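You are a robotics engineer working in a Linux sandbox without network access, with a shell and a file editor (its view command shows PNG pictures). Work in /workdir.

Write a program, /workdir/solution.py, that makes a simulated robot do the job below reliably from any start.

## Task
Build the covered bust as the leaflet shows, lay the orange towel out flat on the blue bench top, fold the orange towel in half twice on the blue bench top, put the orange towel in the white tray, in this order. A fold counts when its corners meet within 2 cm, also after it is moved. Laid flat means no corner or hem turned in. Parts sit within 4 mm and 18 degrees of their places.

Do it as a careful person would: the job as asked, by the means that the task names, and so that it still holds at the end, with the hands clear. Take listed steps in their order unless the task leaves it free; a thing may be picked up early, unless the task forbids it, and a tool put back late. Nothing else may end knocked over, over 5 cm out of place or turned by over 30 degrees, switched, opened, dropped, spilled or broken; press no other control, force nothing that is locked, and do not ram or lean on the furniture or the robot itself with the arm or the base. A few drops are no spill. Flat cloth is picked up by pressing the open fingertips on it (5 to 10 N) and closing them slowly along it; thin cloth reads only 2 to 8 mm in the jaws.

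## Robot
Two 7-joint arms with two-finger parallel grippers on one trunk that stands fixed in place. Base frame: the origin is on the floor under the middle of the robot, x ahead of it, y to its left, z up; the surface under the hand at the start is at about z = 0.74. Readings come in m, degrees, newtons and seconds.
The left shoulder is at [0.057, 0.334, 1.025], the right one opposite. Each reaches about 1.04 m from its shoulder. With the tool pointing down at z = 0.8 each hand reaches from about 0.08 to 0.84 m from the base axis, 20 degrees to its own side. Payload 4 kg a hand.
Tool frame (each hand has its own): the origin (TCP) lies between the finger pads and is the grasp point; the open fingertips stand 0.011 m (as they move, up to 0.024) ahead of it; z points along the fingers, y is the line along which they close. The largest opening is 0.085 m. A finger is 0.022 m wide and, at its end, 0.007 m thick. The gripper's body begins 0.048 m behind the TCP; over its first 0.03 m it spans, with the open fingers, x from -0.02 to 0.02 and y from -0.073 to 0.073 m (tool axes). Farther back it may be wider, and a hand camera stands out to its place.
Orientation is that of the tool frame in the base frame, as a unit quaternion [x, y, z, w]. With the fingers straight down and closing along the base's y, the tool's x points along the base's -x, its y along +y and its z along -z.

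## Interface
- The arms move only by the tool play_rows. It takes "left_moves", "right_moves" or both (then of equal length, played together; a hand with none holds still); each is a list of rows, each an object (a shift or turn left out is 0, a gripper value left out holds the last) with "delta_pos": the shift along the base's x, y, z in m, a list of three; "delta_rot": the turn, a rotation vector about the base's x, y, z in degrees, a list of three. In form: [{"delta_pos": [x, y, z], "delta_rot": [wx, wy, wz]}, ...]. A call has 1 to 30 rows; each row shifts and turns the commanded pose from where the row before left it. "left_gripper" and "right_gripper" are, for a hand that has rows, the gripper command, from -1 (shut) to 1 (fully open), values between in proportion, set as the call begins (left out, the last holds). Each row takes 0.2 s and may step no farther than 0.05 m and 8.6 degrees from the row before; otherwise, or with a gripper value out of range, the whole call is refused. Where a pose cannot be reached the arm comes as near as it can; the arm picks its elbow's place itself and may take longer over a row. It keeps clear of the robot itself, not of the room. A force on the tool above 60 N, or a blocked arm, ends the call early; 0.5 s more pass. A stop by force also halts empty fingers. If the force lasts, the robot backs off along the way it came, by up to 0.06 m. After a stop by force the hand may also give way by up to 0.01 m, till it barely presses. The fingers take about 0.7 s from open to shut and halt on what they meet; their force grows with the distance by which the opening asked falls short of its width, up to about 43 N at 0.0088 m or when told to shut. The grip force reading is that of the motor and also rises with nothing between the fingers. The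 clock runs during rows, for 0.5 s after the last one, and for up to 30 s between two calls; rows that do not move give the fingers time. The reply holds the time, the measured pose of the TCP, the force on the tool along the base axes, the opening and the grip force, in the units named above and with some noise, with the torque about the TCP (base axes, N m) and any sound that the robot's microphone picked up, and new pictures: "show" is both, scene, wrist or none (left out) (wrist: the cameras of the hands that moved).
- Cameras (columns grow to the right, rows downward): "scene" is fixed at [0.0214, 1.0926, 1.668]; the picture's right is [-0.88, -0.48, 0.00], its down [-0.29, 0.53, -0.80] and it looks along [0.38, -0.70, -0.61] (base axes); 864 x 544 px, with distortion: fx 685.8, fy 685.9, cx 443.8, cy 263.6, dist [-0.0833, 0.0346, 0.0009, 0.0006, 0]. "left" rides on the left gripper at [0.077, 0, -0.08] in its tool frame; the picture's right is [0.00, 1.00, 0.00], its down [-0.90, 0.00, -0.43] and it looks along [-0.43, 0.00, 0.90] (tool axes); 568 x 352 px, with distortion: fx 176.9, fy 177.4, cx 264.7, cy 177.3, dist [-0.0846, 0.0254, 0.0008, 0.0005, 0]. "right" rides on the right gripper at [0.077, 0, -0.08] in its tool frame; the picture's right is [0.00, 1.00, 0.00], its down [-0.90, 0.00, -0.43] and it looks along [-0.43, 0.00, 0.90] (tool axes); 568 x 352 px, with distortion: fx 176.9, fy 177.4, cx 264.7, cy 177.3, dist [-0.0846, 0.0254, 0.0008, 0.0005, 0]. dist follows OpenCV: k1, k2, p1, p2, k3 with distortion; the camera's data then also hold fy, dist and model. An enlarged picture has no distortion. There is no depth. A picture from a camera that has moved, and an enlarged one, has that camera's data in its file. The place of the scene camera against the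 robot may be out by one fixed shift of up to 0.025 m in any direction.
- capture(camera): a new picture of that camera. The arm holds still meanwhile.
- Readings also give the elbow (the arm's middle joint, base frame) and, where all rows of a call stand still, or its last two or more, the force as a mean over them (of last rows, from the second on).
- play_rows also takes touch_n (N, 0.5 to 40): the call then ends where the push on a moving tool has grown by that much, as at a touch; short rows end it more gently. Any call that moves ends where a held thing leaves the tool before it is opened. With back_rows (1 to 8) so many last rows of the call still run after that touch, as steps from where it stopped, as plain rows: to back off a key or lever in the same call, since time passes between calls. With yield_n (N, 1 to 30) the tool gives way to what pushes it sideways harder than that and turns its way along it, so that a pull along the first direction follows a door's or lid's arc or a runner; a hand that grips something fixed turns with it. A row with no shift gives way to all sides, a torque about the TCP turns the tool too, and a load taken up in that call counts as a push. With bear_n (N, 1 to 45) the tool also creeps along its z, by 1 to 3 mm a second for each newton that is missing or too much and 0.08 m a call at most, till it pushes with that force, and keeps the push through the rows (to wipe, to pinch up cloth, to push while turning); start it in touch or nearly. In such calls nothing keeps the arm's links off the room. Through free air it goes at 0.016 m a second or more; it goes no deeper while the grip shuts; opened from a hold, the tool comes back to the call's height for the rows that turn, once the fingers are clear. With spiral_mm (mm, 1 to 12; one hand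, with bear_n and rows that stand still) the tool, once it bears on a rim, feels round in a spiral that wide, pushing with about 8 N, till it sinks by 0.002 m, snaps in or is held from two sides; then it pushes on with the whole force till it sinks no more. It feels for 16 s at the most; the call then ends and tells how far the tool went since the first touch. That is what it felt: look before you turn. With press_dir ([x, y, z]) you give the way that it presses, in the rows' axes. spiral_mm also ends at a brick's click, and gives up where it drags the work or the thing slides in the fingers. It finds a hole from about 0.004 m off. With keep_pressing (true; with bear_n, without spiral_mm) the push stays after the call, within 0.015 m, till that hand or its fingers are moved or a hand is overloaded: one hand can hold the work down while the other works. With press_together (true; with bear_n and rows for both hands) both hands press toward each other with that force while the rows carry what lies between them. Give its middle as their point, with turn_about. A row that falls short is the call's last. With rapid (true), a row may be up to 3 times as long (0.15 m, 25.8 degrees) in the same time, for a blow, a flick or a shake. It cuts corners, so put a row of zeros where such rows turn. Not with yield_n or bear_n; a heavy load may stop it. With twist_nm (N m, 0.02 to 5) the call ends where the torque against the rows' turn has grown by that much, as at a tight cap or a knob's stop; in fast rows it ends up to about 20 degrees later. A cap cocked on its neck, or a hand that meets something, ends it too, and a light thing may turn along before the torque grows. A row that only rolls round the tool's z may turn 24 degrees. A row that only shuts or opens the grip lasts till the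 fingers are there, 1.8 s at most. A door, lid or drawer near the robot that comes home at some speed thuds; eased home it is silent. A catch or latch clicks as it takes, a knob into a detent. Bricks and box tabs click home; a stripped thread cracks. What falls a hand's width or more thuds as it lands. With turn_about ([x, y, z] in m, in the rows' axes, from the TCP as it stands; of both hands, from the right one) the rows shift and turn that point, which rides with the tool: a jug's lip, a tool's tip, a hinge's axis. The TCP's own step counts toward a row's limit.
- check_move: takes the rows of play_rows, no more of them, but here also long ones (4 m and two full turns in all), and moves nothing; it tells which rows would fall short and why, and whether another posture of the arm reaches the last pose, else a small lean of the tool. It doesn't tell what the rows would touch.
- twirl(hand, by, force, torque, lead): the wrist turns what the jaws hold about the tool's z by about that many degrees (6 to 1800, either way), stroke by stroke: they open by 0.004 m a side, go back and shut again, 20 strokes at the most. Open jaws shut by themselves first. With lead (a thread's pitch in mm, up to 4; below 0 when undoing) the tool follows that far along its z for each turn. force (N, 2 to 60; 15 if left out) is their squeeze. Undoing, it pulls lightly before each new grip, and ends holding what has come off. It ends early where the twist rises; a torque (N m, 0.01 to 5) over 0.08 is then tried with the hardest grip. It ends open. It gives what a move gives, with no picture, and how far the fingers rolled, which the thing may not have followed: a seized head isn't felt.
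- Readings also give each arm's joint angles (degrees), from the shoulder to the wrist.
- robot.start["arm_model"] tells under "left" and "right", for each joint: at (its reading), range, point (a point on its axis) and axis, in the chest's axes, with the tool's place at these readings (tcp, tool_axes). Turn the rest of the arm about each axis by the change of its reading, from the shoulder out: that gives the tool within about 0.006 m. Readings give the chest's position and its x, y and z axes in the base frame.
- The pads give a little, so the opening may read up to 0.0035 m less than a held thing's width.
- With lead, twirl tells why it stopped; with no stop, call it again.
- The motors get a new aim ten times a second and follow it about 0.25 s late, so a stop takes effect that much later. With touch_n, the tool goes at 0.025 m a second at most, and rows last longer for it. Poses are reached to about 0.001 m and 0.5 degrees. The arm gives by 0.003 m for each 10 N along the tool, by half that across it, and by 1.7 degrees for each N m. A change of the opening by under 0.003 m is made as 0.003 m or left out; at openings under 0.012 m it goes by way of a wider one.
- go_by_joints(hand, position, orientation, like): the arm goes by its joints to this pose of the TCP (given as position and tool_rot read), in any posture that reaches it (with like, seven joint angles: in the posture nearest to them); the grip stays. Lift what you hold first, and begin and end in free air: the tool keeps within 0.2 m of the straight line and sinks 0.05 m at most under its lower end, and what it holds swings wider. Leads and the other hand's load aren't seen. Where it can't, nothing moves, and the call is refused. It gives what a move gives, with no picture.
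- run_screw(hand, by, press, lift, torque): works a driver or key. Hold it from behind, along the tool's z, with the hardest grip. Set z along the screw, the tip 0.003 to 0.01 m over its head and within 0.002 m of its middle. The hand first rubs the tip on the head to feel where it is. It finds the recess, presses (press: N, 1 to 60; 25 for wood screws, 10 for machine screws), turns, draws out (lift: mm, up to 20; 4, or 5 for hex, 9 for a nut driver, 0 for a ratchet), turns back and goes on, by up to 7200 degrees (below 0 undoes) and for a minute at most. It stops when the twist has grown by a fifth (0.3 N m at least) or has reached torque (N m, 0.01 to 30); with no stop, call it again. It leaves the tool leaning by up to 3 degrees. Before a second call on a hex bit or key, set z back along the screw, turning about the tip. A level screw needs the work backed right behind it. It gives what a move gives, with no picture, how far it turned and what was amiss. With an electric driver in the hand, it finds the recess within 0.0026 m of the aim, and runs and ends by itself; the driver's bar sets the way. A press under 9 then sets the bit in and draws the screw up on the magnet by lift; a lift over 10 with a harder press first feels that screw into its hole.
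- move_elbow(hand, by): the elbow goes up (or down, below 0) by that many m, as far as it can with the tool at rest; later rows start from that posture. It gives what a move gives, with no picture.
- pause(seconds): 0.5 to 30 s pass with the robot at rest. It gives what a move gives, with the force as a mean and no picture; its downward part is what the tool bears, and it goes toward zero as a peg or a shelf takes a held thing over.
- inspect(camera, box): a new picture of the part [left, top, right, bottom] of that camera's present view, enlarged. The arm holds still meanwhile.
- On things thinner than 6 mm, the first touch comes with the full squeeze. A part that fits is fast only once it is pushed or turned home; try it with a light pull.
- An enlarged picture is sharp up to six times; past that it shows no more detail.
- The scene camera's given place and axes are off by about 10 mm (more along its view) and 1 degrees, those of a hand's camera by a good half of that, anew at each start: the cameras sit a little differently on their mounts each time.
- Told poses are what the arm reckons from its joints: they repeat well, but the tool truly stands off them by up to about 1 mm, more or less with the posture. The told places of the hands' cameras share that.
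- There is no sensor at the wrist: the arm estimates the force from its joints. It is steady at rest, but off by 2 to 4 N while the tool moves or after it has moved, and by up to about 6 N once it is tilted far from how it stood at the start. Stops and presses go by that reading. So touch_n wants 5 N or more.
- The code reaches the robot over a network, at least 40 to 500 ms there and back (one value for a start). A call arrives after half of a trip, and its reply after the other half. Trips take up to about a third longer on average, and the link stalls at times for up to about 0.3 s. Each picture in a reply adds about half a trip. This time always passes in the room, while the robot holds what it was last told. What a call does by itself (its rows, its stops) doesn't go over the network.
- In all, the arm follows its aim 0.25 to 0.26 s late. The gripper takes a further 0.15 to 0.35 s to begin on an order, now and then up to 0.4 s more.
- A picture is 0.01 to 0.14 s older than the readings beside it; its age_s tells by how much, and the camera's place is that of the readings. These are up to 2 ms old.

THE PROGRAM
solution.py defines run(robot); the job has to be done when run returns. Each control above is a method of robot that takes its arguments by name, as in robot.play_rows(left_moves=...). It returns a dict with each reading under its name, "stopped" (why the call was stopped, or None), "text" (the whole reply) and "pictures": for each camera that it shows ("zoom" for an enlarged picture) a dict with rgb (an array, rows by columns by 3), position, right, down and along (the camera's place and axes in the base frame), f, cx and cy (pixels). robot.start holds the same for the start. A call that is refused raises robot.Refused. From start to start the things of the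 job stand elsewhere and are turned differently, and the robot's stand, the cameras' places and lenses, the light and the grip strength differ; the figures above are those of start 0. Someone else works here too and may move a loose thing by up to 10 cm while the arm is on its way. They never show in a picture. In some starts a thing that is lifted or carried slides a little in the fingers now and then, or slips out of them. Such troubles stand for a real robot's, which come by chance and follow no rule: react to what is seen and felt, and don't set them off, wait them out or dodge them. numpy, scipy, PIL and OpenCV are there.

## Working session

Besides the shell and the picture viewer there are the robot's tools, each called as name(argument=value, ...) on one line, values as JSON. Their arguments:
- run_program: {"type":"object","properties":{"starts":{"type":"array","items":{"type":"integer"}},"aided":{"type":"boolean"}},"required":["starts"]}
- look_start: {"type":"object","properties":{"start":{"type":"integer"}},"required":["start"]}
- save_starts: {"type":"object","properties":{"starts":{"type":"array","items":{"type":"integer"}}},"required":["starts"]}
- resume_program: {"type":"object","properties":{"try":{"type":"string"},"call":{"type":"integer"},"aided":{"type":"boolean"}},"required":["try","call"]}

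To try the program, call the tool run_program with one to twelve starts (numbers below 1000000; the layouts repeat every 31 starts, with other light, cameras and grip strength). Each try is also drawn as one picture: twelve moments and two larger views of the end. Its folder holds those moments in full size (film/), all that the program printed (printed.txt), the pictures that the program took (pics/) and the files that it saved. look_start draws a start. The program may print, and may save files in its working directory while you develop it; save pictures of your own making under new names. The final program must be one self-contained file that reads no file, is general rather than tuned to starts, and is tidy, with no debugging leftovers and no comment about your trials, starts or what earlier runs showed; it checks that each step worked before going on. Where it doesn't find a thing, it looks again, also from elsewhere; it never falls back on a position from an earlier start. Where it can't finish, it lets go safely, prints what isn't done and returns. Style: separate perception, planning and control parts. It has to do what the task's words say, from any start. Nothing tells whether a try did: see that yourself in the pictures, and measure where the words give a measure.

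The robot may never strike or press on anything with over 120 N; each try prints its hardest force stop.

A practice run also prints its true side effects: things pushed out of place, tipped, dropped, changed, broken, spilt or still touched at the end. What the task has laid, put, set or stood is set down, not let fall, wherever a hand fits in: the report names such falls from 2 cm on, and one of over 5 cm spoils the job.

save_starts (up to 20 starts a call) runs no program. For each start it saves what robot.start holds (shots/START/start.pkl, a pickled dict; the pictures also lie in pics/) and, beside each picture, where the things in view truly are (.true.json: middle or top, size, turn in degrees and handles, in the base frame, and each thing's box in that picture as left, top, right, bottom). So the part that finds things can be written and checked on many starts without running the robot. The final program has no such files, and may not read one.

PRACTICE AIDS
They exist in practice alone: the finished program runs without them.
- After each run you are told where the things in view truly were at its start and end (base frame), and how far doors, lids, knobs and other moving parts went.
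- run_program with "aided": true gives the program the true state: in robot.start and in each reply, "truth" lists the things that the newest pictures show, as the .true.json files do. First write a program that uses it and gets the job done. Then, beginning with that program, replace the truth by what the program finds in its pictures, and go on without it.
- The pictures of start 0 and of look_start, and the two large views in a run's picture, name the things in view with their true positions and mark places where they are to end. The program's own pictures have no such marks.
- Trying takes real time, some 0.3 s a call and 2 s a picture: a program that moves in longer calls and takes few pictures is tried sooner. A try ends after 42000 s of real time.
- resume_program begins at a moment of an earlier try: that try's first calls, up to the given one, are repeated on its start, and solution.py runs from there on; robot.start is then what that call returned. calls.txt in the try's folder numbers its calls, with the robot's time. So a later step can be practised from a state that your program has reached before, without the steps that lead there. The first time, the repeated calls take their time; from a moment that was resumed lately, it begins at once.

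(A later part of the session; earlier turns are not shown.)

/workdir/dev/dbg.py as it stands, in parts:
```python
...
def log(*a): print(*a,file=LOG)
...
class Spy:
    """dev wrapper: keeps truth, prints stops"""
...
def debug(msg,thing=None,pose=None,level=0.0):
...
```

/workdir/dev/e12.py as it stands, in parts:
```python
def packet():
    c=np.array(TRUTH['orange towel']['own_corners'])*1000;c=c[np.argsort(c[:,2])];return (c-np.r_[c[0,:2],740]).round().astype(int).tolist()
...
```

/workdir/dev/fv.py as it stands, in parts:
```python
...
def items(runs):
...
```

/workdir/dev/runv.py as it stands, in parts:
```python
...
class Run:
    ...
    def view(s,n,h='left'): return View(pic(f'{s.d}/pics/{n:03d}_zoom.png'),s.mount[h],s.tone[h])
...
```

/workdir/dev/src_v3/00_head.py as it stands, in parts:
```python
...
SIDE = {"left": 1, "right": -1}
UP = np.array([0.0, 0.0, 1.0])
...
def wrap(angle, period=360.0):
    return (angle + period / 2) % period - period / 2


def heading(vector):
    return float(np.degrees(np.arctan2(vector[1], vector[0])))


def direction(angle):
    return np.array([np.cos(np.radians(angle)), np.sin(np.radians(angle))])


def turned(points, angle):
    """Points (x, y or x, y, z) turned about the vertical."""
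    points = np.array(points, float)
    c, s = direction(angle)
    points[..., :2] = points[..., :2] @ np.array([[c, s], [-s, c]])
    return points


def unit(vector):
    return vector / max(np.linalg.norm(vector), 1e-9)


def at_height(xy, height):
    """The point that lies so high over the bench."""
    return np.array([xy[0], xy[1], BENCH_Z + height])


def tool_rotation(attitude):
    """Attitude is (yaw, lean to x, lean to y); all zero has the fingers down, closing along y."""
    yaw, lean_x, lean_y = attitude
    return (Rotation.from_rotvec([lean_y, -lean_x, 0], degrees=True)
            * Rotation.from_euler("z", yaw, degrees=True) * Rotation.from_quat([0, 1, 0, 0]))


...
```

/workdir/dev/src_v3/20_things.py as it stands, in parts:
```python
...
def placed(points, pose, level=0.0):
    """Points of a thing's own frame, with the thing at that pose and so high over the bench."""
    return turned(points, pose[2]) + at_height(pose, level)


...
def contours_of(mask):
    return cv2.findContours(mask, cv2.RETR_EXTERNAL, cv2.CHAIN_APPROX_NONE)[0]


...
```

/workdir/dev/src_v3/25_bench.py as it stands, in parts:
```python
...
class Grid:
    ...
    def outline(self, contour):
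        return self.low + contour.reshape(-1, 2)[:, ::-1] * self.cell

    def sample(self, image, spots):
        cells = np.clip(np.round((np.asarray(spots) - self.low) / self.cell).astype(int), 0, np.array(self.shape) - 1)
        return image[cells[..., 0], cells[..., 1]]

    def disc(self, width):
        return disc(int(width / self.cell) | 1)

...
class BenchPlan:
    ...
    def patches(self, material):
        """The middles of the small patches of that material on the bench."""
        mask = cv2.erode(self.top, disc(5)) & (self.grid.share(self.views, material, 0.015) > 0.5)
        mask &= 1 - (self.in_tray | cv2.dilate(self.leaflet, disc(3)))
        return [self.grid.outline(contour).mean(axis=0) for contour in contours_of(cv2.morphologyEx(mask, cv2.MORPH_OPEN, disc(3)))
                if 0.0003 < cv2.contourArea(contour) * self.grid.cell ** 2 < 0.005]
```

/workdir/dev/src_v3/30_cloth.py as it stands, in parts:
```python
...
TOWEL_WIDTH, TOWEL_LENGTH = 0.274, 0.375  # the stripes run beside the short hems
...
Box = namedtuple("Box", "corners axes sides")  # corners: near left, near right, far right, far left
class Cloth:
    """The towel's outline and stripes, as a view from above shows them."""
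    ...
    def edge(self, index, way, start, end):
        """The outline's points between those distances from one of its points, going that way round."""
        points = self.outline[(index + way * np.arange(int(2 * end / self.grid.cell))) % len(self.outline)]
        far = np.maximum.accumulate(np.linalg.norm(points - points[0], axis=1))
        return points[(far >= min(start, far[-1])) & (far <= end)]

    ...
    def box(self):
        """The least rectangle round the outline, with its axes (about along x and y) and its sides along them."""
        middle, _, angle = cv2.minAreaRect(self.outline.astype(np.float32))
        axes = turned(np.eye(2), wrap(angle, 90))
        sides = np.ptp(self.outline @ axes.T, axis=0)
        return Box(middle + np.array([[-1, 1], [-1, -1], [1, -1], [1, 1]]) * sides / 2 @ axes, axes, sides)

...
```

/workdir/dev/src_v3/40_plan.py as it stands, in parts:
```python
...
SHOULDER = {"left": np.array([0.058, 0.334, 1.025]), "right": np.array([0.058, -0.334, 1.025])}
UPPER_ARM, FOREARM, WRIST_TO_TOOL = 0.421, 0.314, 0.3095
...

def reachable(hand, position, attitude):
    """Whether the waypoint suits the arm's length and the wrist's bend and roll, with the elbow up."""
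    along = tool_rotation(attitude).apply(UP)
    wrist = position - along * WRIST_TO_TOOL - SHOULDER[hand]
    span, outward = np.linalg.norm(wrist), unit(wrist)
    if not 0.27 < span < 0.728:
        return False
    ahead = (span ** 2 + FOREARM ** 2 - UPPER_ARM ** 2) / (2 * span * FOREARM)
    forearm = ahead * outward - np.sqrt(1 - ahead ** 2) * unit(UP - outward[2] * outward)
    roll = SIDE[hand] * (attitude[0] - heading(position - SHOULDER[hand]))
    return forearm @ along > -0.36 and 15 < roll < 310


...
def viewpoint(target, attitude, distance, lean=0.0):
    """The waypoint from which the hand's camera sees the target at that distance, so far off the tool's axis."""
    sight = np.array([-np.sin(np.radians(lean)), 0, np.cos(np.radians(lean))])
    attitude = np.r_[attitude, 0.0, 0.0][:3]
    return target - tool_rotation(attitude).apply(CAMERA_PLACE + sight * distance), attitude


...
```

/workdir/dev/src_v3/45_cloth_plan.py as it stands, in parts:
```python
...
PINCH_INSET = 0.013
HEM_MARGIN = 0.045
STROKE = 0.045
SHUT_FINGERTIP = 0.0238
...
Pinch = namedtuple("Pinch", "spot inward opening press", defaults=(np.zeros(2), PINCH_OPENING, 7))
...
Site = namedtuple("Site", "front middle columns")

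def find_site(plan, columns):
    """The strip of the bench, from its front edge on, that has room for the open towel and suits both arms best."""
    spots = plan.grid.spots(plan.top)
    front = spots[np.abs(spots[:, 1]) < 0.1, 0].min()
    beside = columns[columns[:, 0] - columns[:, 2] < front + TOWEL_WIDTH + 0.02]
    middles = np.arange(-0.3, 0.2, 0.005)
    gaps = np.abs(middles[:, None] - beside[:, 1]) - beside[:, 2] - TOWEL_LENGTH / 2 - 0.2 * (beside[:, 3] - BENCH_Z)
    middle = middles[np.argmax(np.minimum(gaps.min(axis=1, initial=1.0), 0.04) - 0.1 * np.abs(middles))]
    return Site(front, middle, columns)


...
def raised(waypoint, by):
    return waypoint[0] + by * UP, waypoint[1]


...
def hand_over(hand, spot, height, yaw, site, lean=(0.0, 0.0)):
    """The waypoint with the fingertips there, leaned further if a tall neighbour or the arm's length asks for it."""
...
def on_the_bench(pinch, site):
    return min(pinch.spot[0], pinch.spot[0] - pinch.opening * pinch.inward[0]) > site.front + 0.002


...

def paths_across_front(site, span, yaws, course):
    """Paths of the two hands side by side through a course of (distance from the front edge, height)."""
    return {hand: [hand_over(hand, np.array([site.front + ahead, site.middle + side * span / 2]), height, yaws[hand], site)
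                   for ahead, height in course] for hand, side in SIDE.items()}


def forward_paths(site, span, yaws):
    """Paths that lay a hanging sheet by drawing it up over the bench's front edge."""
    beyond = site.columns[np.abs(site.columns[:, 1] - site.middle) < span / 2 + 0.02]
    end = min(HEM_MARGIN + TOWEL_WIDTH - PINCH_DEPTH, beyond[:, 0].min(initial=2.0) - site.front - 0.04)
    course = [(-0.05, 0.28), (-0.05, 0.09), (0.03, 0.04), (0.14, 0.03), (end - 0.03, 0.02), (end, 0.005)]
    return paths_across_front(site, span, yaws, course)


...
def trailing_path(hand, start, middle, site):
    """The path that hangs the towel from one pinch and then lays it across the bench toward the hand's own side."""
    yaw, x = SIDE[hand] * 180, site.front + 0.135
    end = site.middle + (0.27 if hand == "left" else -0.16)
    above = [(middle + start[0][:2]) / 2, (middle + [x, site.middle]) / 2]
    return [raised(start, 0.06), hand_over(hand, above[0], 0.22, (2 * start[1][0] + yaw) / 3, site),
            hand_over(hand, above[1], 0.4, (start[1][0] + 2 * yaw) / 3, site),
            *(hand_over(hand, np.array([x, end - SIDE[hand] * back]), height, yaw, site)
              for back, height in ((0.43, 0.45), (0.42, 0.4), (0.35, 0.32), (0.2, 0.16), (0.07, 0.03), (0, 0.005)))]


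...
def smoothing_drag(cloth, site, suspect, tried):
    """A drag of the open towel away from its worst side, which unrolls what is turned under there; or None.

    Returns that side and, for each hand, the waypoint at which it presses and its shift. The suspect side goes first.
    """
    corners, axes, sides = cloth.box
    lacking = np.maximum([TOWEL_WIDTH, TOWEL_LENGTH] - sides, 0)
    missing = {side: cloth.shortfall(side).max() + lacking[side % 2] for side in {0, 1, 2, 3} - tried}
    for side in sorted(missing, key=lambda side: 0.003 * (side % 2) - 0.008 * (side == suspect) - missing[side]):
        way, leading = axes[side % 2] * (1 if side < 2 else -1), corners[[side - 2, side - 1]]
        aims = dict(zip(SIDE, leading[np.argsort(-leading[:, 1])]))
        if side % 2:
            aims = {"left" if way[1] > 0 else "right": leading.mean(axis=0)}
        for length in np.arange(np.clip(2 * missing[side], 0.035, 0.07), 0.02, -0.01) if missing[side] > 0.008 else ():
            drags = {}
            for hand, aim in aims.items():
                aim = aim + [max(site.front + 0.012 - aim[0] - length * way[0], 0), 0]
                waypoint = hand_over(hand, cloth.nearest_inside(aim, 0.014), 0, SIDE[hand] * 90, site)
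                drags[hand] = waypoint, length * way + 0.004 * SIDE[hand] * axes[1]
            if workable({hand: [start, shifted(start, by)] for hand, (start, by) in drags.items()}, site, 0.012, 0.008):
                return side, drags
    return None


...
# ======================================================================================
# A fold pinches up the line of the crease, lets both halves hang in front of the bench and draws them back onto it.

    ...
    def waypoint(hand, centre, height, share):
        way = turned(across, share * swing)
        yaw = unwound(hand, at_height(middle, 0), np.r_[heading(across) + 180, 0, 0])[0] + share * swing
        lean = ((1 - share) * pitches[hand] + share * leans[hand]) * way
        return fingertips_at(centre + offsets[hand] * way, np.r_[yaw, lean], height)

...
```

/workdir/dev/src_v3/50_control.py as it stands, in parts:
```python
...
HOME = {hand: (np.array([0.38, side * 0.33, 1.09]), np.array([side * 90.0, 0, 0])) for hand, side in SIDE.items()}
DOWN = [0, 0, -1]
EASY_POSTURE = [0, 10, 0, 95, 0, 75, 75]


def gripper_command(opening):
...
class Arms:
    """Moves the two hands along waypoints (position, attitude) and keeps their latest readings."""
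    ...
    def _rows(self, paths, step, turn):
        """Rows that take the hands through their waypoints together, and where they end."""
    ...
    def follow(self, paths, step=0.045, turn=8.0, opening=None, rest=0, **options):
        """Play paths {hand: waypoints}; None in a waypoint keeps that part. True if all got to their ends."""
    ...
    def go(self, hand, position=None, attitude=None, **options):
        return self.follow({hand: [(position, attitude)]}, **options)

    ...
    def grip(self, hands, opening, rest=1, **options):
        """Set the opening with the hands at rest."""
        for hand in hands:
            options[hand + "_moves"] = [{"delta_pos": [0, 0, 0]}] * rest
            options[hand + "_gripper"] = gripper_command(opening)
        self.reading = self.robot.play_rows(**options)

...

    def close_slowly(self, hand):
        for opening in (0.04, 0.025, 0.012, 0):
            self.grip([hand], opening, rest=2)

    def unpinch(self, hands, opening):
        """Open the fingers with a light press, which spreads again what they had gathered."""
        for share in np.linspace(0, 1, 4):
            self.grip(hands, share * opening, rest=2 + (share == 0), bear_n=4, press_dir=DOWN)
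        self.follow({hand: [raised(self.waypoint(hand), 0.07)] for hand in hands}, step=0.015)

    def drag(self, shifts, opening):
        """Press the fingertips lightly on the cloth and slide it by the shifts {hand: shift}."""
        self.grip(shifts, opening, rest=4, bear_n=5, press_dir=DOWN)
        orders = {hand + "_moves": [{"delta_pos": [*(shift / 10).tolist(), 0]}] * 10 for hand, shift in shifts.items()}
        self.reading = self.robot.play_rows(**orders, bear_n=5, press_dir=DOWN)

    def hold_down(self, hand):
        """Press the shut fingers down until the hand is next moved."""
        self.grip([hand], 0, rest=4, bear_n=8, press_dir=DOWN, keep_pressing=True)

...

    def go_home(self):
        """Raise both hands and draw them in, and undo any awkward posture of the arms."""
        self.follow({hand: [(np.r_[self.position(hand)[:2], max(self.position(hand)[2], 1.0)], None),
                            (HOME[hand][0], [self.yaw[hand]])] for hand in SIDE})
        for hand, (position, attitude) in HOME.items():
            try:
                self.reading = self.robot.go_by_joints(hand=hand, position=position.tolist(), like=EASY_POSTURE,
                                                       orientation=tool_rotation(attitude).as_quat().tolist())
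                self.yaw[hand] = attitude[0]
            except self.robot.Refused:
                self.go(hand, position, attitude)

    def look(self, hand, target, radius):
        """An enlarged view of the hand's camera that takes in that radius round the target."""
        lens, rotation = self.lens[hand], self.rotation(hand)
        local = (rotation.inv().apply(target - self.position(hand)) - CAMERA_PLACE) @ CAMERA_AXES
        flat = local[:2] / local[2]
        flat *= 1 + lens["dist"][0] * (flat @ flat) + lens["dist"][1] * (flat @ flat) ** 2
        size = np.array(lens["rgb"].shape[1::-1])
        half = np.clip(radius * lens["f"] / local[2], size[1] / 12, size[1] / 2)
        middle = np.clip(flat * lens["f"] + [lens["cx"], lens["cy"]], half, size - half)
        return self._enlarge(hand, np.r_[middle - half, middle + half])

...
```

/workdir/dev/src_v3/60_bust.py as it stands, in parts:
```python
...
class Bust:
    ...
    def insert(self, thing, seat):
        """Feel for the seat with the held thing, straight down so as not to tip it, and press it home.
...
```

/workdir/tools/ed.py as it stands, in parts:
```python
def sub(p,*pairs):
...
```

```bash
cd /workdir && python3 - <<'E'
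import sys;sys.path.insert(0,'tools')
from ed import sub
sub('src/25_bench.py',
('''        return [self.grid.outline(contour).mean(axis=0) for contour in contours_of(cv2.morphologyEx(mask, cv2.MORPH_OPEN, disc(3)))
                if 0.0003 < cv2.contourArea(contour) * self.grid.cell ** 2 < 0.005]
''','''        return [self.grid.outline(contour).mean(axis=0) for contour in contours_of(cv2.morphologyEx(mask, cv2.MORPH_OPEN, disc(3)))
                if 0.0003 < cv2.contourArea(contour) * self.grid.cell ** 2 < 0.005]

    def rough_front(self):
        spots = self.grid.spots(self.top)
        return spots[np.abs(spots[:, 1]) < 0.1, 0].min()

    def front_edge(self, view):
        """The x of the bench's front edge, from a view down on it. The paint ends a little inside the worn edge."""
        xs = self.rough_front() + np.arange(-0.02, 0.015, 0.0005)
        colours = np.log(view.sample(np.dstack(np.meshgrid(xs, view.origin[1] + np.linspace(-0.2, 0.2, 80)))) + 3)
        blueness = colours[..., 2] - colours[..., 0]
        blueness = np.median(blueness[np.argsort(blueness.min(axis=1))[30:]], axis=0)
        return xs[2 + np.argmax(blueness[4:] - blueness[:-4])] - 0.003
'''))
sub('src/40_plan.py',
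('''def reachable(hand, position, attitude):
    """Whether the waypoint suits the arm's length and the wrist's bend and roll, with the elbow up."""
    along = tool_rotation(attitude).apply(UP)
    wrist = position - along * WRIST_TO_TOOL - SHOULDER[hand]
''','''def shoulder_to_wrist(hand, position, attitude):
    return position - tool_rotation(attitude).apply(UP) * WRIST_TO_TOOL - SHOULDER[hand]


def reachable(hand, position, attitude):
    """Whether the waypoint suits the arm's length and the wrist's bend and roll, with the elbow up."""
    along, wrist = tool_rotation(attitude).apply(UP), shoulder_to_wrist(hand, position, attitude)
'''))
sub('src/45_cloth_plan.py',
('HEM_MARGIN = 0.045','HEM_MARGIN = 0.05'),
('''def find_site(plan, columns):''','def find_site(front, columns):'),
('''    spots = plan.grid.spots(plan.top)
    front = spots[np.abs(spots[:, 1]) < 0.1, 0].min()
''',''),
('> site.front + 0.002','> site.front + 0.007'),
(('def paths_across_front','def forward_paths'),'''def paths_across_front(site, span, yaws, course, skew=0.0):
    """Paths of the two hands side by side through a course of (distance from the front edge, height)."""
    return {hand: [hand_over(hand, [site.front + ahead, site.middle] + side * span / 2 * direction(90 + skew),
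                             height, yaws[hand] + skew, site) for ahead, height in course] for hand, side in SIDE.items()}


'''),
('course = [(-0.05, 0.28), (-0.05, 0.09), (0.03, 0.04),','course = [(-0.045, 0.28), (-0.045, 0.09), (0.035, 0.04),'),
('site.front + 0.135','site.front + 0.14'),
('site.front + 0.012 - aim[0]','site.front + 0.017 - aim[0]'),
(('# A fold pinches up the line',None),'''# Several layers are taken together by their faces, with a nearly level hand, where they overhang the bench's edge.

OVERHANG = 0.024  # more than this droops
EDGE_OPENING = 0.06
LAYER = 0.0011  # what one layer reads in the jaws
# spot: of the fingertips; bearing: where the fingers point; roll: of the hand about that; lean: from the vertical
Slant = namedtuple("Slant", "spot bearing roll lean")


def pad_at(slant, height, opening=0.0):
    """The waypoint that has the tip of the lower finger at that height, pitched as far as the arm's length asks."""
    reach = np.interp(opening, [0, 0.02, 0.04, 0.06, 0.085], [SHUT_FINGERTIP, 0.0232, 0.0215, 0.018, 0.011])
    for pitch in range(0, 45, 3):
        attitude = np.r_[slant.bearing + slant.roll, slant.lean * direction(slant.bearing) + [pitch, 0]]
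        _, across, along = tool_rotation(attitude).as_matrix().T
        position = at_height(slant.spot, height) - reach * along + np.sign(across[2]) * across * opening / 2
        if np.linalg.norm(shoulder_to_wrist("right", position, attitude)) < 0.7:
            break
    return position, attitude


def backed_off(slant, by):
    return slant._replace(spot=slant.spot - by * direction(slant.bearing))


def edge_approach(slant):
    """The open right hand's path from above, down in front of the overhanging cloth and in under it."""
    return [pad_at(slant._replace(spot=slant.spot - [back, 0]), height, EDGE_OPENING)
            for back, height in ((0.035, 0.2), (0.035, 0.03), (0.035, -0.022), (0.002, -0.022))]


def folding_site(site, tray):
    """The site moved left, to where the level right hand is clear of its own shoulder and of the tray."""
    return site._replace(middle=max(0.04, -1.0 if tray is None else tray[1] + 0.35))


def first_fold(cloth, site):
    """The holds at the ends of the towel's middle line, and the paths that hang both halves and draw them onto the bench.

    They end askew, with only the near left corner beyond the bench's edge.
    """
    corners, _ = cloth.quadrilateral
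    ends = {"left": corners[[0, 3]].mean(axis=0), "right": corners[[1, 2]].mean(axis=0)}
    along, inset, skew = unit(ends["left"] - ends["right"]), 0.017, 7
    span, yaws = np.linalg.norm(ends["left"] - ends["right"]) - 2 * inset, {hand: 90 * side for hand, side in SIDE.items()}
    hang = paths_across_front(site, span, yaws, [(-0.045, 0.16), (-0.045, 0.05), (0.02, 0.025)])
    lay = paths_across_front(site, span, yaws, [(0.116 - OVERHANG, 0.02), (0.141 - OVERHANG, 0.008)], skew)
    holds, paths = {}, {}
    for hand, side in SIDE.items():
        spot = ends[hand] - side * inset * along + 0.002 * turned(along, 90)  # the upper half lies inside the bend
        holds[hand] = Pinch(spot, opening=0.04), hand_over(hand, spot, 0, heading(along) - 90 + yaws[hand], site)
        paths[hand] = [raised(holds[hand][1], 0.16), *hang[hand], *lay[hand]]
    return holds, paths


def second_fold(strip, held, site):
    """The right hand's slants at the start and end of the turn of the strip's left half, and both hands' paths.

    The left hand is at the held waypoint, on the first crease; the right takes the open corner. Each turns half round.
    """
    left_end, right_end = strip.box.corners[:2]
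    along = unit(left_end - right_end)
    ahead = turned(along, -90)

    def mirrored(spot):
        return spot - (2 * spot - left_end - right_end) @ along * along

    start = Slant(np.array([site.front - 0.013, left_end[1] - 0.018]), 30, 90, 72)
    end = Slant(mirrored(start.spot) - 0.004 * along + 0.002 * ahead, 2 * heading(ahead) - start.bearing, -90, 75)
    crease = held[0][:2] + SHUT_FINGERTIP * tool_rotation(held[1]).apply(UP)[:2]
    paths = {hand: [] for hand in SIDE}
    # share of the way, share of the turn, height, and how far the left hand leans toward its camera
    for share, turn, height, pitch in ((0.08, 0.12, 0.031, 5), (0.25, 0.32, 0.074, 15), (0.45, 0.5, 0.09, 23), (0.6, 0.65, 0.068, 25),
                                       (0.75, 0.79, 0.045, 25), (0.92, 0.95, 0.02, 14), (1, 1, 0.01, 8)):
        slant = Slant(*(first + share * (last - first) for first, last in zip(start, end)))
        paths["right"].append(pad_at(slant._replace(roll=90 - 180 * turn), height + 0.003))
        spot = crease + share * (mirrored(crease) - crease) - (0.002 * share + 0.005 * np.sin(np.pi * share)) * ahead
        yaw = held[1][0] + 178 * turn
        paths["left"].append(hand_over("left", spot, height + 0.006, yaw, site, pitch * direction(yaw)))
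    return start, end, paths


def open_corner(packet, crease_side):
    """Where the four corners of the folded towel lie, and the way from there to the second crease."""
    along = packet.axis_near(crease_side)
    return min(packet.box.corners, key=lambda corner: corner @ (along + turned(along, -90))), along


def slide_to_edge(packet, crease_side, site):
    """The left hand's press on the folded towel, and the shift and turn that make its open side overhang; or None."""
    corner, along = open_corner(packet, crease_side)
    goal, turn = np.array([site.front - OVERHANG, site.middle - TOWEL_LENGTH / 2]), wrap(90 - heading(along))
    if abs(corner[0] + 0.045 * along[0] - goal[0]) < 0.005 and abs(corner[1] - goal[1]) < 0.03 and abs(turn) < 8:
        return None
    spot = corner + 0.09 * (along + turned(along, -90))
    return hand_over("left", spot, 0.003, 180 - turn, site), goal + 0.09 - spot, turn


def stowing(packet, crease_side, tray, site):
    """The right hand's slants where it takes the folded towel and lets it go, and the path between them.

    The towel is hung up, turned, and laid over the tray's rim from its low end on.
    """
    corner, along = open_corner(packet, crease_side)
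    start = Slant(np.array([site.front - 0.011, corner[1] + 0.045]), -10, -90, 72)
    end = Slant(placed([0.0385, -0.056, 0], tray)[:2], start.bearing + tray[2] + 180 - heading(along), -90, 42)
    rise = [pad_at(Slant(start.spot + shift, start.bearing + turn, -90, lean), height) for shift, turn, lean, height in
            (((0.004, 0), 0, 55, 0.05), ((0.04, 0.02), 10, 25, 0.13), ((0.08, 0.02), 30, 10, 0.21))]
    lay = [pad_at(end._replace(spot=end.spot - back * direction(tray[2] - 55), lean=lean), height) for back, lean, height in
           ((0.27, 10, 0.21), (0.2, 15, 0.15), (0.12, 25, 0.08), (0.05, 35, 0.05), (0, 42, 0.022))]
    return start, end, rise + lay
'''))
sub('src/50_control.py',
('EASY_POSTURE = [0, 10, 0, 95, 0, 75, 75]\n','EASY_POSTURE = [0, 10, 0, 95, 0, 75, 75]\nLEVEL_POSTURE = {90: [85, 72, 0, 112, 126, 75, 86], -90: [72, 82, -21, 130, 93, 95, -120]}  # of the right arm, by its roll\n'),
(('    def close_slowly','    def unpinch'),''),
(('    def drag(','    def hold_down'),'''    def drag(self, shifts, opening, turn=0.0):
        """Press the fingertips lightly on the cloth, slide it by the shifts {hand: shift}, turn it and rise."""
        self.grip(shifts, opening, rest=4, bear_n=5, press_dir=DOWN)
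        rows = int(np.clip(max(abs(turn) / 3, *(np.linalg.norm(shift) / 0.01 for shift in shifts.values())), 10, 30))
        orders = {hand + "_moves": [{"delta_pos": [*(shift / rows).tolist(), 0], "delta_rot": [0, 0, turn / rows]}] * rows
                  for hand, shift in shifts.items()}
        self.reading = self.robot.play_rows(**orders, bear_n=5, press_dir=DOWN)
        self.follow({hand: [raised(self.waypoint(hand), 0.05)] for hand in shifts}, step=0.02)

'''),
(('    def go_home','    def look('),'''    def swing_to(self, hand, waypoint, posture):
        """Go through free air by the joints, to the posture nearest to that one. False if the arm cannot."""
        try:
            self.reading = self.robot.go_by_joints(hand=hand, position=waypoint[0].tolist(), like=posture,
                                                   orientation=tool_rotation(waypoint[1]).as_quat().tolist())
        except self.robot.Refused as refusal:
            debug(f'refused {refusal}')
            return False
        self.yaw[hand] = waypoint[1][0]
        return not self.reading["stopped"]

    def go_home(self):
        """Raise both hands and draw them in, and undo any awkward posture of the arms."""
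        self.follow({hand: [(np.r_[self.position(hand)[:2], max(self.position(hand)[2], 1.0)], None),
                            (HOME[hand][0], [self.yaw[hand]])] for hand in SIDE})
        for hand in SIDE:
            if not self.swing_to(hand, HOME[hand], EASY_POSTURE):
                self.go(hand, *HOME[hand])

'''))
E
cat > dev/k1.py <<'E'

class FakeStrip:
    def __init__(s,corners): s.box=Box(np.array(corners),turned(np.eye(2),heading(corners[0]-corners[1])-90),None);s.quadrilateral=(s.box.corners,0)
    axis_near=Cloth.axis_near
def chk(A,paths,tag):
    rows,_=A._rows(paths,0.2,40)
    try: t=A.robot.check_move(**{h+'_moves':rows[h] for h in paths})['text']
    except A.robot.Refused as e: t='REFUSED short '+str(e)
    log(tag,len(rows[next(iter(paths))]),'ok' if 'short' not in t else t.replace('\n',' ')[:420])
def J(A,tag):
    log(tag,*[f"{h} {np.round(A.reading[h+'_joint angles']).astype(int).tolist()}" for h in SIDE],A.reading['time_s'])
def run(robot):
    S=Spy(robot);A=G['arms']=Arms(S);A.go_home()
    for E in (0.31,0.36,0.41,0.46):
        log('==== E',E);site=Site(E,0.04,np.zeros((0,4)));real=E<0.4;up=0 if real else 0.25
        flat=FakeStrip(np.array([[E+.05,.15],[E+.05,-.225],[E+.324,-.225],[E+.324,.15]]))
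        holds,paths=first_fold(flat,site)
        A.follow({h:[raised(paths[h][1],0.1),raised(paths[h][-1],0.25),raised(paths[h][-1],up)] for h in SIDE},opening=0);J(A,'f1')
        A.follow({'right':[raised(A.waypoint('right'),0.15),viewpoint(at_height([E+0.04,0.0],0),np.r_[-180,10,0],0.42,10)]});J(A,'view')
        al=direction(97);c0=np.array([E-0.024,0.04+0.172]);strip=FakeStrip(np.array([c0,c0-0.375*al,c0-0.375*al+0.137*direction(7),c0+0.137*direction(7)]))
        start,end,fl=second_fold(strip,paths['left'][-1],site);ap=edge_approach(start)
        log('swing',A.swing_to('right',ap[0],LEVEL_POSTURE[90]));J(A,'pre')
        full={'right':ap[1:]+[pad_at(start,0.002)]+fl['right']+[pad_at(backed_off(end,0.04),0.013,0.012),pad_at(backed_off(end,0.04),0.08,0.012)]}
        full['left']=[paths['left'][-1]]*4+fl['left']+[raised(fl['left'][-1],0.1)]*2
        chk(A,full,'flip')
        if real:
            for k in range(len(full['left'])):
                ok=A.follow({h:full[h][k:k+1] for h in SIDE},opening=0.06 if k<3 else 0,step=0.03,turn=8);J(A,f' {k} {ok}')
        A.go_home();J(A,'home')
        A.follow({'right':[viewpoint(at_height([E+0.04,-0.05],0),np.r_[-180,10,0],0.45,10)]})
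        c1=np.array([E-0.024,0.04-0.1875]);pk=FakeStrip(np.array([c1+[0,.1875],c1,c1+[.137,0],c1+[.137,.1875]]))
        start,end,path=stowing(pk,direction(90),np.r_[E+0.2,-0.47,0],site);ap=edge_approach(start)
        log('swing',A.swing_to('right',ap[0],LEVEL_POSTURE[-90]));J(A,'pre')
        for by in (-0.15,-0.1,-0.05,0,0.05):
            start,end,path=stowing(pk,direction(90),np.r_[E+0.2,by-0.37,0],site)
            chk(A,{'right':ap[1:]+[pad_at(start,0.002)]+path+[pad_at(backed_off(end,0.04),0.1,0.018)]},f'stow {by} lean {path[-1][1]}')
        if real:
            for k,w in enumerate(ap[1:]+[pad_at(start,0.002)]+path[:4]): ok=A.go('right',*w,opening=0.06 if k<3 else 0);J(A,f' {k} {ok}')
        A.go_home();J(A,'home')
E
./mk.sh k1
```

```text
(no output)
```

run_program(starts=[29], aided=true)

```text
start 29: the program ran to its end; ended at 260 s after 117 calls; force stops 0; side effects: none; picture: runs/100_start29/film.png
truly, at the start (base frame, m): walnut plinth middle [0.525, 0.295, 0.761], turned -123.0 degrees; grey bust neck middle [0.51, 0.139, 0.772], turned 67.0 degrees; grey bust head middle [0.587, 0.072, 0.773], turned 96.0 degrees; clear dust cover middle [0.663, 0.381, 0.825], turned 149.0 degrees; orange towel middle [0.672, -0.17, 0.757], its own corners [[0.666, -0.113, 0.741], [0.787, -0.133, 0.765], [0.763, -0.285, 0.743], [0.548, -0.243, 0.741]], 34% lying open; blue bench top top [0.82, -0.1, 0.74], turned -90.0 degrees; white tray top [0.66, -0.47, 0.744], turned -90.0 degrees; bust stand middle [0.765, 0.19, 0.757], turned -90.0 degrees; white tray middle [0.66, -0.47, 0.755], turned -90.0 degrees
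truly, at the end (base frame, m): walnut plinth middle [0.525, 0.295, 0.761], turned -123.0 degrees; grey bust neck middle [0.51, 0.139, 0.772], turned 67.0 degrees; grey bust head middle [0.587, 0.072, 0.773], turned 96.0 degrees; clear dust cover middle [0.663, 0.381, 0.825], turned 149.0 degrees; orange towel middle [0.672, -0.17, 0.757], its own corners [[0.666, -0.113, 0.741], [0.787, -0.133, 0.765], [0.763, -0.285, 0.743], [0.548, -0.243, 0.741]], 34% lying open; blue bench top top [0.82, -0.1, 0.74], turned -90.0 degrees; white tray top [0.66, -0.47, 0.744], turned -90.0 degrees
```

```bash
cd /workdir; cut -c1-480 runs/100_start29/log.txt
```

```text
==== E 0.31
f1 left [5, 37, -20, 120, 26, 27, 38] right [14, 42, -19, 107, 22, 35, 50] 16.3
view left [5, 37, -20, 121, 27, 26, 38] right [48, 10, -17, 93, 13, 74, -68] 20.4
swing True
pre left [5, 37, -20, 121, 27, 26, 38] right [78, 42, -30, 119, 107, 84, 118] 30.6
flip 15 right hand would fall short: row 7, 8, 9, 10, 11, 12, 13, 14, 15 (row 7: the arm would meet the robot's body; short by 0.015 m and 8.0 degrees; no clear posture reaches the last pose from here; it does with the tool turned by [4.0, 14.0, 0.0] degrees about the base axes)
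 0 True left [4, 37, -20, 121, 27, 27, 38] right [82, 67, -23, 116, 117, 91, 99] 32.6
  SHORT right hand out of reach, approached as far as the arm can: row 2 (row 2: the arm would meet the robot's body; short by 0.026 m and 0.0 degrees)
 1 False left [6, 37, -19, 121, 27, 26, 37] right [82, 71, -22, 114, 118, 92, 97] 33.7
 2 True left [5, 37, -19, 121, 27, 26, 38] right [80, 74, -19, 113, 124, 91, 95] 34.7
 3 True left [5, 37, -19, 121, 27, 26, 38] right [81, 74, -20, 114, 122, 91, 94] 36.2
 4 True left [15, 35, -14, 114, 18, 38, 19] right [77, 72, -26, 118, 118, 97, 74] 37.7
  SHORT right hand out of reach, approached as far as the arm can: row 5 (row 5: the arm would meet the robot's body; short by 0.007 m and 4.0 degrees)
 5 False left [22, 38, -10, 97, 6, 59, -2] right [76, 69, -30, 122, 111, 101, 45] 39.4
  SHORT right hand out of reach, approached as far as the arm can: row 1 (row 1: the arm would meet the robot's body; short by 0.012 m and 7.0 degrees)
 6 False left [23, 39, -9, 94, 4, 62, -6] right [76, 69, -29, 122, 111, 101, 45] 40.3
  SHORT right hand out of reach, approached as far as the arm can: row 1 (row 1: the arm would meet the robot's body; short by 0.011 m and 6.0 degrees)
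 7 False left [23, 39, -8, 94, 1, 62, -9] right [76, 69, -29, 122, 111, 101, 45] 41.1
  SHORT right hand out of reach, approached as far as the arm can: row 1 (row 1: the arm would meet the robot's body; short by 0.011 m and 7.0 degrees)
 8 False left [24, 39, -8, 93, 0, 61, -13] right [76, 69, -29, 122, 111, 101, 45] 42.0
  SHORT right hand out of reach, approached as far as the arm can: row 1 (row 1: the arm would meet the robot's body; short by 0.011 m and 7.0 degrees)
  SHORT right hand out of reach, approached as far as the arm can: row 1 (row 1: the arm would meet the robot's body; short by 0.011 m and 7.0 degrees)
 9 False left [25, 40, -6, 92, -4, 60, -20] right [76, 69, -29, 122, 111, 101, 45] 43.8
  SHORT right hand out of reach, approached as far as the arm can: row 1 (row 1: the arm would meet the robot's body; short by 0.012 m and 7.0 degrees)
  SHORT right hand out of reach, approached as far as the arm can: row 1 (row 1: the arm would meet the robot's body; short by 0.012 m and 7.0 degrees)
 10 False left [27, 41, -5, 92, -6, 58, -27] right [76, 69, -29, 122, 111, 101, 45] 45.6
  SHORT right hand out of reach, approached as far as the arm can: row 1 (row 1: the arm would meet the robot's body; short by 0.011 m and 7.0 degrees)
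  SHORT right hand out of reach, approached as far as the arm can: row 1 (row 1: the arm would meet the robot's body; short by 0.011 m and 7.0 degrees)
 11 False left [29, 40, -4, 92, -8, 57, -33] right [76, 69, -29, 122, 111, 101, 45] 47.3
  SHORT right hand out of reach, approached as far as the arm can: row 1 (row 1: the arm would meet the robot's body; short by 0.011 m and 7.0 degrees)
  SHORT right hand out of reach, approached as far as the arm can: row 1 (row 1: the arm would meet the robot's body; short by 0.011 m and 7.0 degrees)
 12 False left [31, 40, -2, 90, -10, 57, -40] right [76, 69, -29, 122, 111, 101, 45] 49.1
home left [8, 1, 8, 97, 0, 82, 90] right [6, 1, 6, 97, 0, 82, 91] 67.6
#29 t71 refused it found no way there; nothing moved | w 0.0 F [0.9, -1.1, -1.1] j7 90
swing False
pre left [8, 1, 8, 97, 0, 82, 90] right [32, 4, -28, 95, 10, 77, -61] 71.1
stow -0.15 lean [-10.    7.3  41.4] 16 right hand would fall short: row 3, 4, 5, 6 (row 3: the arm would meet the robot's body; short by 0.061 m and 21.0 degrees; another posture of the arm reaches the last pose)
stow -0.1 lean [-10.    7.3  41.4] 16 right hand would fall short: row 3, 4, 5, 6 (row 3: the arm would meet the robot's body; short by 0.061 m and 21.0 degrees; another posture of the arm reaches the last pose)
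stow -0.05 lean [-10.    7.3  41.4] 16 right hand would fall short: row 3, 4, 5, 6 (row 3: the arm would meet the robot's body; short by 0.061 m and 21.0 degrees; another posture of the arm reaches the last pose)
stow 0 lean [-10.    7.3  41.4] 16 right hand would fall short: row 3, 4, 5, 6 (row 3: the arm would meet the robot's body; short by 0.061 m and 21.0 degrees; another posture of the arm reaches the last pose)
stow 0.05 lean [-10.    7.3  41.4] 16 right hand would fall short: row 3, 4, 5, 6 (row 3: the arm would meet the robot's body; short by 0.061 m and 21.0 degrees; another posture of the arm reaches the last pose)
  SHORT right hand out of reach, approached as far as the arm can: row 11 (row 11: the arm would meet the robot's body; short by 0.017 m and 6.0 degrees)
 0 False left [8, 1, 8, 97, 0, 82, 90] right [80, 46, -29, 136, 72, 79, -113] 75.2
  SHORT right hand out of reach, approached as far as the arm can: row 1 (row 1: the arm would meet the robot's body; short by 0.038 m and 7.0 degrees)
 1 False left [8, 1, 8, 97, 0, 82, 90] right [80, 46, -29, 136, 72, 79, -113] 76.1
  SHORT right hand out of reach, approached as far as the arm can: row 1 (row 1: the arm would meet the robot's body; short by 0.037 m and 7.0 degrees)
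 2 False left [8, 1, 8, 97, 0, 82, 90] right [80, 46, -29, 135, 72, 79, -112] 77.0
  SHORT right hand out of reach, approached as far as the arm can: row 1 (row 1: the arm would meet the robot's body; short by 0.039 m and 7.0 degrees)
 3 False left [8, 1, 8, 97, 0, 82, 90] right [80, 47, -28, 135, 72, 79, -113] 78.4
 4 True left [8, 1, 8, 97, 0, 82, 90] right [76, 55, -26, 138, 83, 75, -105] 79.7
 5 True left [8, 1, 8, 97, 0, 82, 90] right [13, 28, -62, 129, 68, 53, -33] 81.8
 6 True left [8, 1, 8, 97, 0, 82, 90] right [-15, 41, -91, 108, 52, 73, 19] 83.5
 7 True left [8, 1, 8, 97, 0, 82, 90] right [-30, 61, -110, 110, 57, 87, 83] 85.8
home left [8, 1, 8, 97, 0, 82, 90] right [-8, 2, -8, 97, 0, 82, 90] 94.9
==== E 0.36
f1 left [16, 38, -1, 112, 1, 29, 65] right [16, 45, -13, 98, 15, 39, 60] 98.8
view left [16, 38, -1, 112, 1, 29, 65] right [53, 13, -4, 89, 10, 74, -59] 102.9
swing True
pre left [16, 38, -1, 112, 1, 29, 65] right [75, 40, -22, 120, 112, 75, 117] 112.6
flip 15 ok
 0 True left [16, 38, -1, 112, 1, 30, 65] right [79, 66, -17, 116, 122, 86, 98] 114.6
 1 True left [16, 38, -1, 112, 1, 29, 66] right [80, 73, -16, 113, 124, 88, 94] 115.8
 2 True left [16, 38, -1, 112, 1, 29, 65] right [76, 72, -13, 113, 129, 84, 95] 116.8
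 3 True left [16, 38, -1, 112, 1, 29, 65] right [77, 73, -14, 114, 127, 86, 93] 118.3
 4 True left [29, 37, 9, 105, -3, 42, 42] right [74, 70, -20, 118, 124, 92, 73] 119.8
 5 True left [37, 43, 17, 85, -11, 69, 9] right [70, 66, -27, 124, 115, 98, 37] 121.8
 6 True left [35, 51, 19, 69, -25, 85, -18] right [71, 64, -26, 128, 104, 98, -2] 123.7
 7 True left [36, 52, 23, 73, -38, 78, -37] right [72, 68, -24, 128, 98, 98, -37] 125.5
 8 True left [40, 51, 24, 81, -49, 65, -54] right [70, 73, -24, 128, 95, 99, -70] 127.3
 9 True left [57, 53, 33, 82, -50, 53, -85] right [67, 79, -23, 128, 92, 99, -105] 129.1
 10 True left [61, 58, 37, 72, -44, 58, -94] right [66, 81, -22, 128, 91, 98, -117] 130.2
 11 True left [62, 51, 41, 68, -40, 69, -99] right [71, 81, -26, 127, 84, 99, -118] 131.7
 12 True left [60, 50, 35, 67, -35, 67, -102] right [72, 69, -27, 132, 79, 96, -112] 133.4
home left [20, 1, 21, 98, 0, 82, 90] right [32, 0, 32, 98, 0, 82, 91] 151.3
swing True
pre left [20, 1, 21, 98, 0, 82, 90] right [70, 40, -40, 136, 70, 99, -88] 158.7
stow -0.15 lean [-10.    7.3  41.4] 14 right hand would fall short: row 13, 14 (row 13: joint 7 at its end (1 is at the shoulder); short by 0.014 m and 2.0 degrees; another posture of the arm reaches the last pose)
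stow -0.1 lean [-10.    7.3  41.4] 14 ok
stow -0.05 lean [-10.    7.3  41.4] 14 ok
stow 0 lean [-10.    7.3  41.4] 14 ok
stow 0.05 lean [-10.    7.3  41.4] 14 ok
 0 True left [20, 1, 21, 98, 0, 82, 90] right [77, 72, -27, 132, 82, 95, -115] 161.2
 1 True left [20, 1, 21, 98, 0, 82, 90] right [78, 80, -24, 128, 85, 94, -118] 162.2
 2 True left [20, 1, 21, 98, 0, 82, 90] right [73, 79, -22, 128, 91, 94, -115] 163.1
 3 True left [20, 1, 21, 98, 0, 82, 90] right [75, 80, -23, 128, 89, 94, -116] 164.8
 4 True left [20, 1, 21, 98, 0, 81, 90] right [60, 57, -33, 137, 92, 82, -100] 166.1
 5 True left [20, 1, 21, 98, 0, 82, 90] right [7, 33, -64, 125, 72, 55, -26] 168.1
 6 True left [20, 1, 21, 98, 0, 82, 90] right [-14, 46, -89, 102, 56, 76, 24] 169.9
 7 True left [20, 1, 21, 98, 0, 82, 90] right [-28, 63, -107, 101, 60, 89, 91] 172.2
home left [20, 1, 21, 98, 0, 82, 91] right [-9, 2, -9, 97, 0, 82, 90] 181.9
==== E 0.41
f1 left [24, 22, 13, 84, -5, 75, 72] right [11, 33, -21, 68, 12, 81, 66] 185.5
view left [24, 22, 13, 84, -5, 75, 72] right [45, 17, -7, 84, 10, 73, -54] 189.7
#86 t190 refused it found no way there; nothing moved | w 0.0 F [-1.2, -2.7, -1.4] j7 72
swing False
pre left [24, 22, 13, 84, -5, 75, 72] right [45, 17, -7, 84, 10, 73, -54] 189.7
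flip 22 right hand would fall short: row 22 (row 22: the arm would meet the other arm; short by 0.022 m and 0.0 degrees; another posture of the arm reaches the last pose)
home left [15, 1, 16, 98, 0, 82, 90] right [10, 1, 10, 97, 0, 82, 90] 199.9
swing True
pre left [15, 1, 16, 98, 0, 82, 90] right [58, 41, -43, 136, 80, 100, -85] 207.6
stow -0.15 lean [-10.   13.3  41.4] 14 right hand would fall short: row 13, 14 (row 13: joint 7 at its end (1 is at the shoulder); short by 0.03 m and 5.0 degrees; another posture of the arm reaches the last pose)
stow -0.1 lean [-10.    7.3  41.4] 14 right hand would fall short: row 13, 14 (row 13: joint 7 at its end (1 is at the shoulder); short by 0.005 m and 1.0 degrees; another posture of the arm reaches the last pose)
stow -0.05 lean [-10.    7.3  41.4] 14 ok
stow 0 lean [-10.    7.3  41.4] 14 ok
stow 0.05 lean [-10.    7.3  41.4] 14 ok
home left [15, 1, 16, 98, 0, 82, 91] right [25, 1, 26, 98, 0, 82, 91] 216.4
==== E 0.46
f1 left [19, 29, 10, 73, -4, 78, 73] right [26, 38, 13, 57, -8, 86, 81] 219.4
  SHORT right hand out of reach, approached as far as the arm can: row 4 (row 4: joint 6 at its end (1 is at the shoulder); short by 0.008 m and 0.0 degrees)
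view left [19, 28, 10, 73, -4, 78, 73] right [20, 44, -1, 18, 1, 118, 77] 221.3
swing True
pre left [19, 29, 9, 73, -4, 78, 73] right [68, 39, -12, 118, 125, 63, 115] 228.4
flip 16 ok
  SHORT right hand out of reach, approached as far as the arm can: row 7 (row 7: joint 7 at its end (1 is at the shoulder); short by 0.04 m and 6.0 degrees)
home left [2, 1, 2, 97, 0, 82, 90] right [-11, 2, -11, 97, 0, 82, 90] 243.9
swing True
pre left [2, 1, 2, 97, 0, 82, 90] right [52, 39, -37, 136, 89, 94, -79] 252.1
stow -0.15 lean [-10.   22.3  41.4] 14 right hand would fall short: row 12, 13, 14 (row 12: joint 7 at its end (1 is at the shoulder); short by 0.005 m and 1.0 degrees; another posture of the arm reaches the last pose)
stow -0.1 lean [-10.   16.3  41.4] 14 right hand would fall short: row 13, 14 (row 13: joint 7 at its end (1 is at the shoulder); short by 0.017 m and 4.0 degrees; another posture of the arm reaches the last pose)
stow -0.05 lean [-10.   10.3  41.4] 14 ok
stow 0 lean [-10.    7.3  41.4] 14 ok
stow 0.05 lean [-10.    7.3  41.4] 14 ok
home left [2, 1, 2, 97, 0, 82, 90] right [26, 1, 27, 98, 0, 82, 91] 260.3
```

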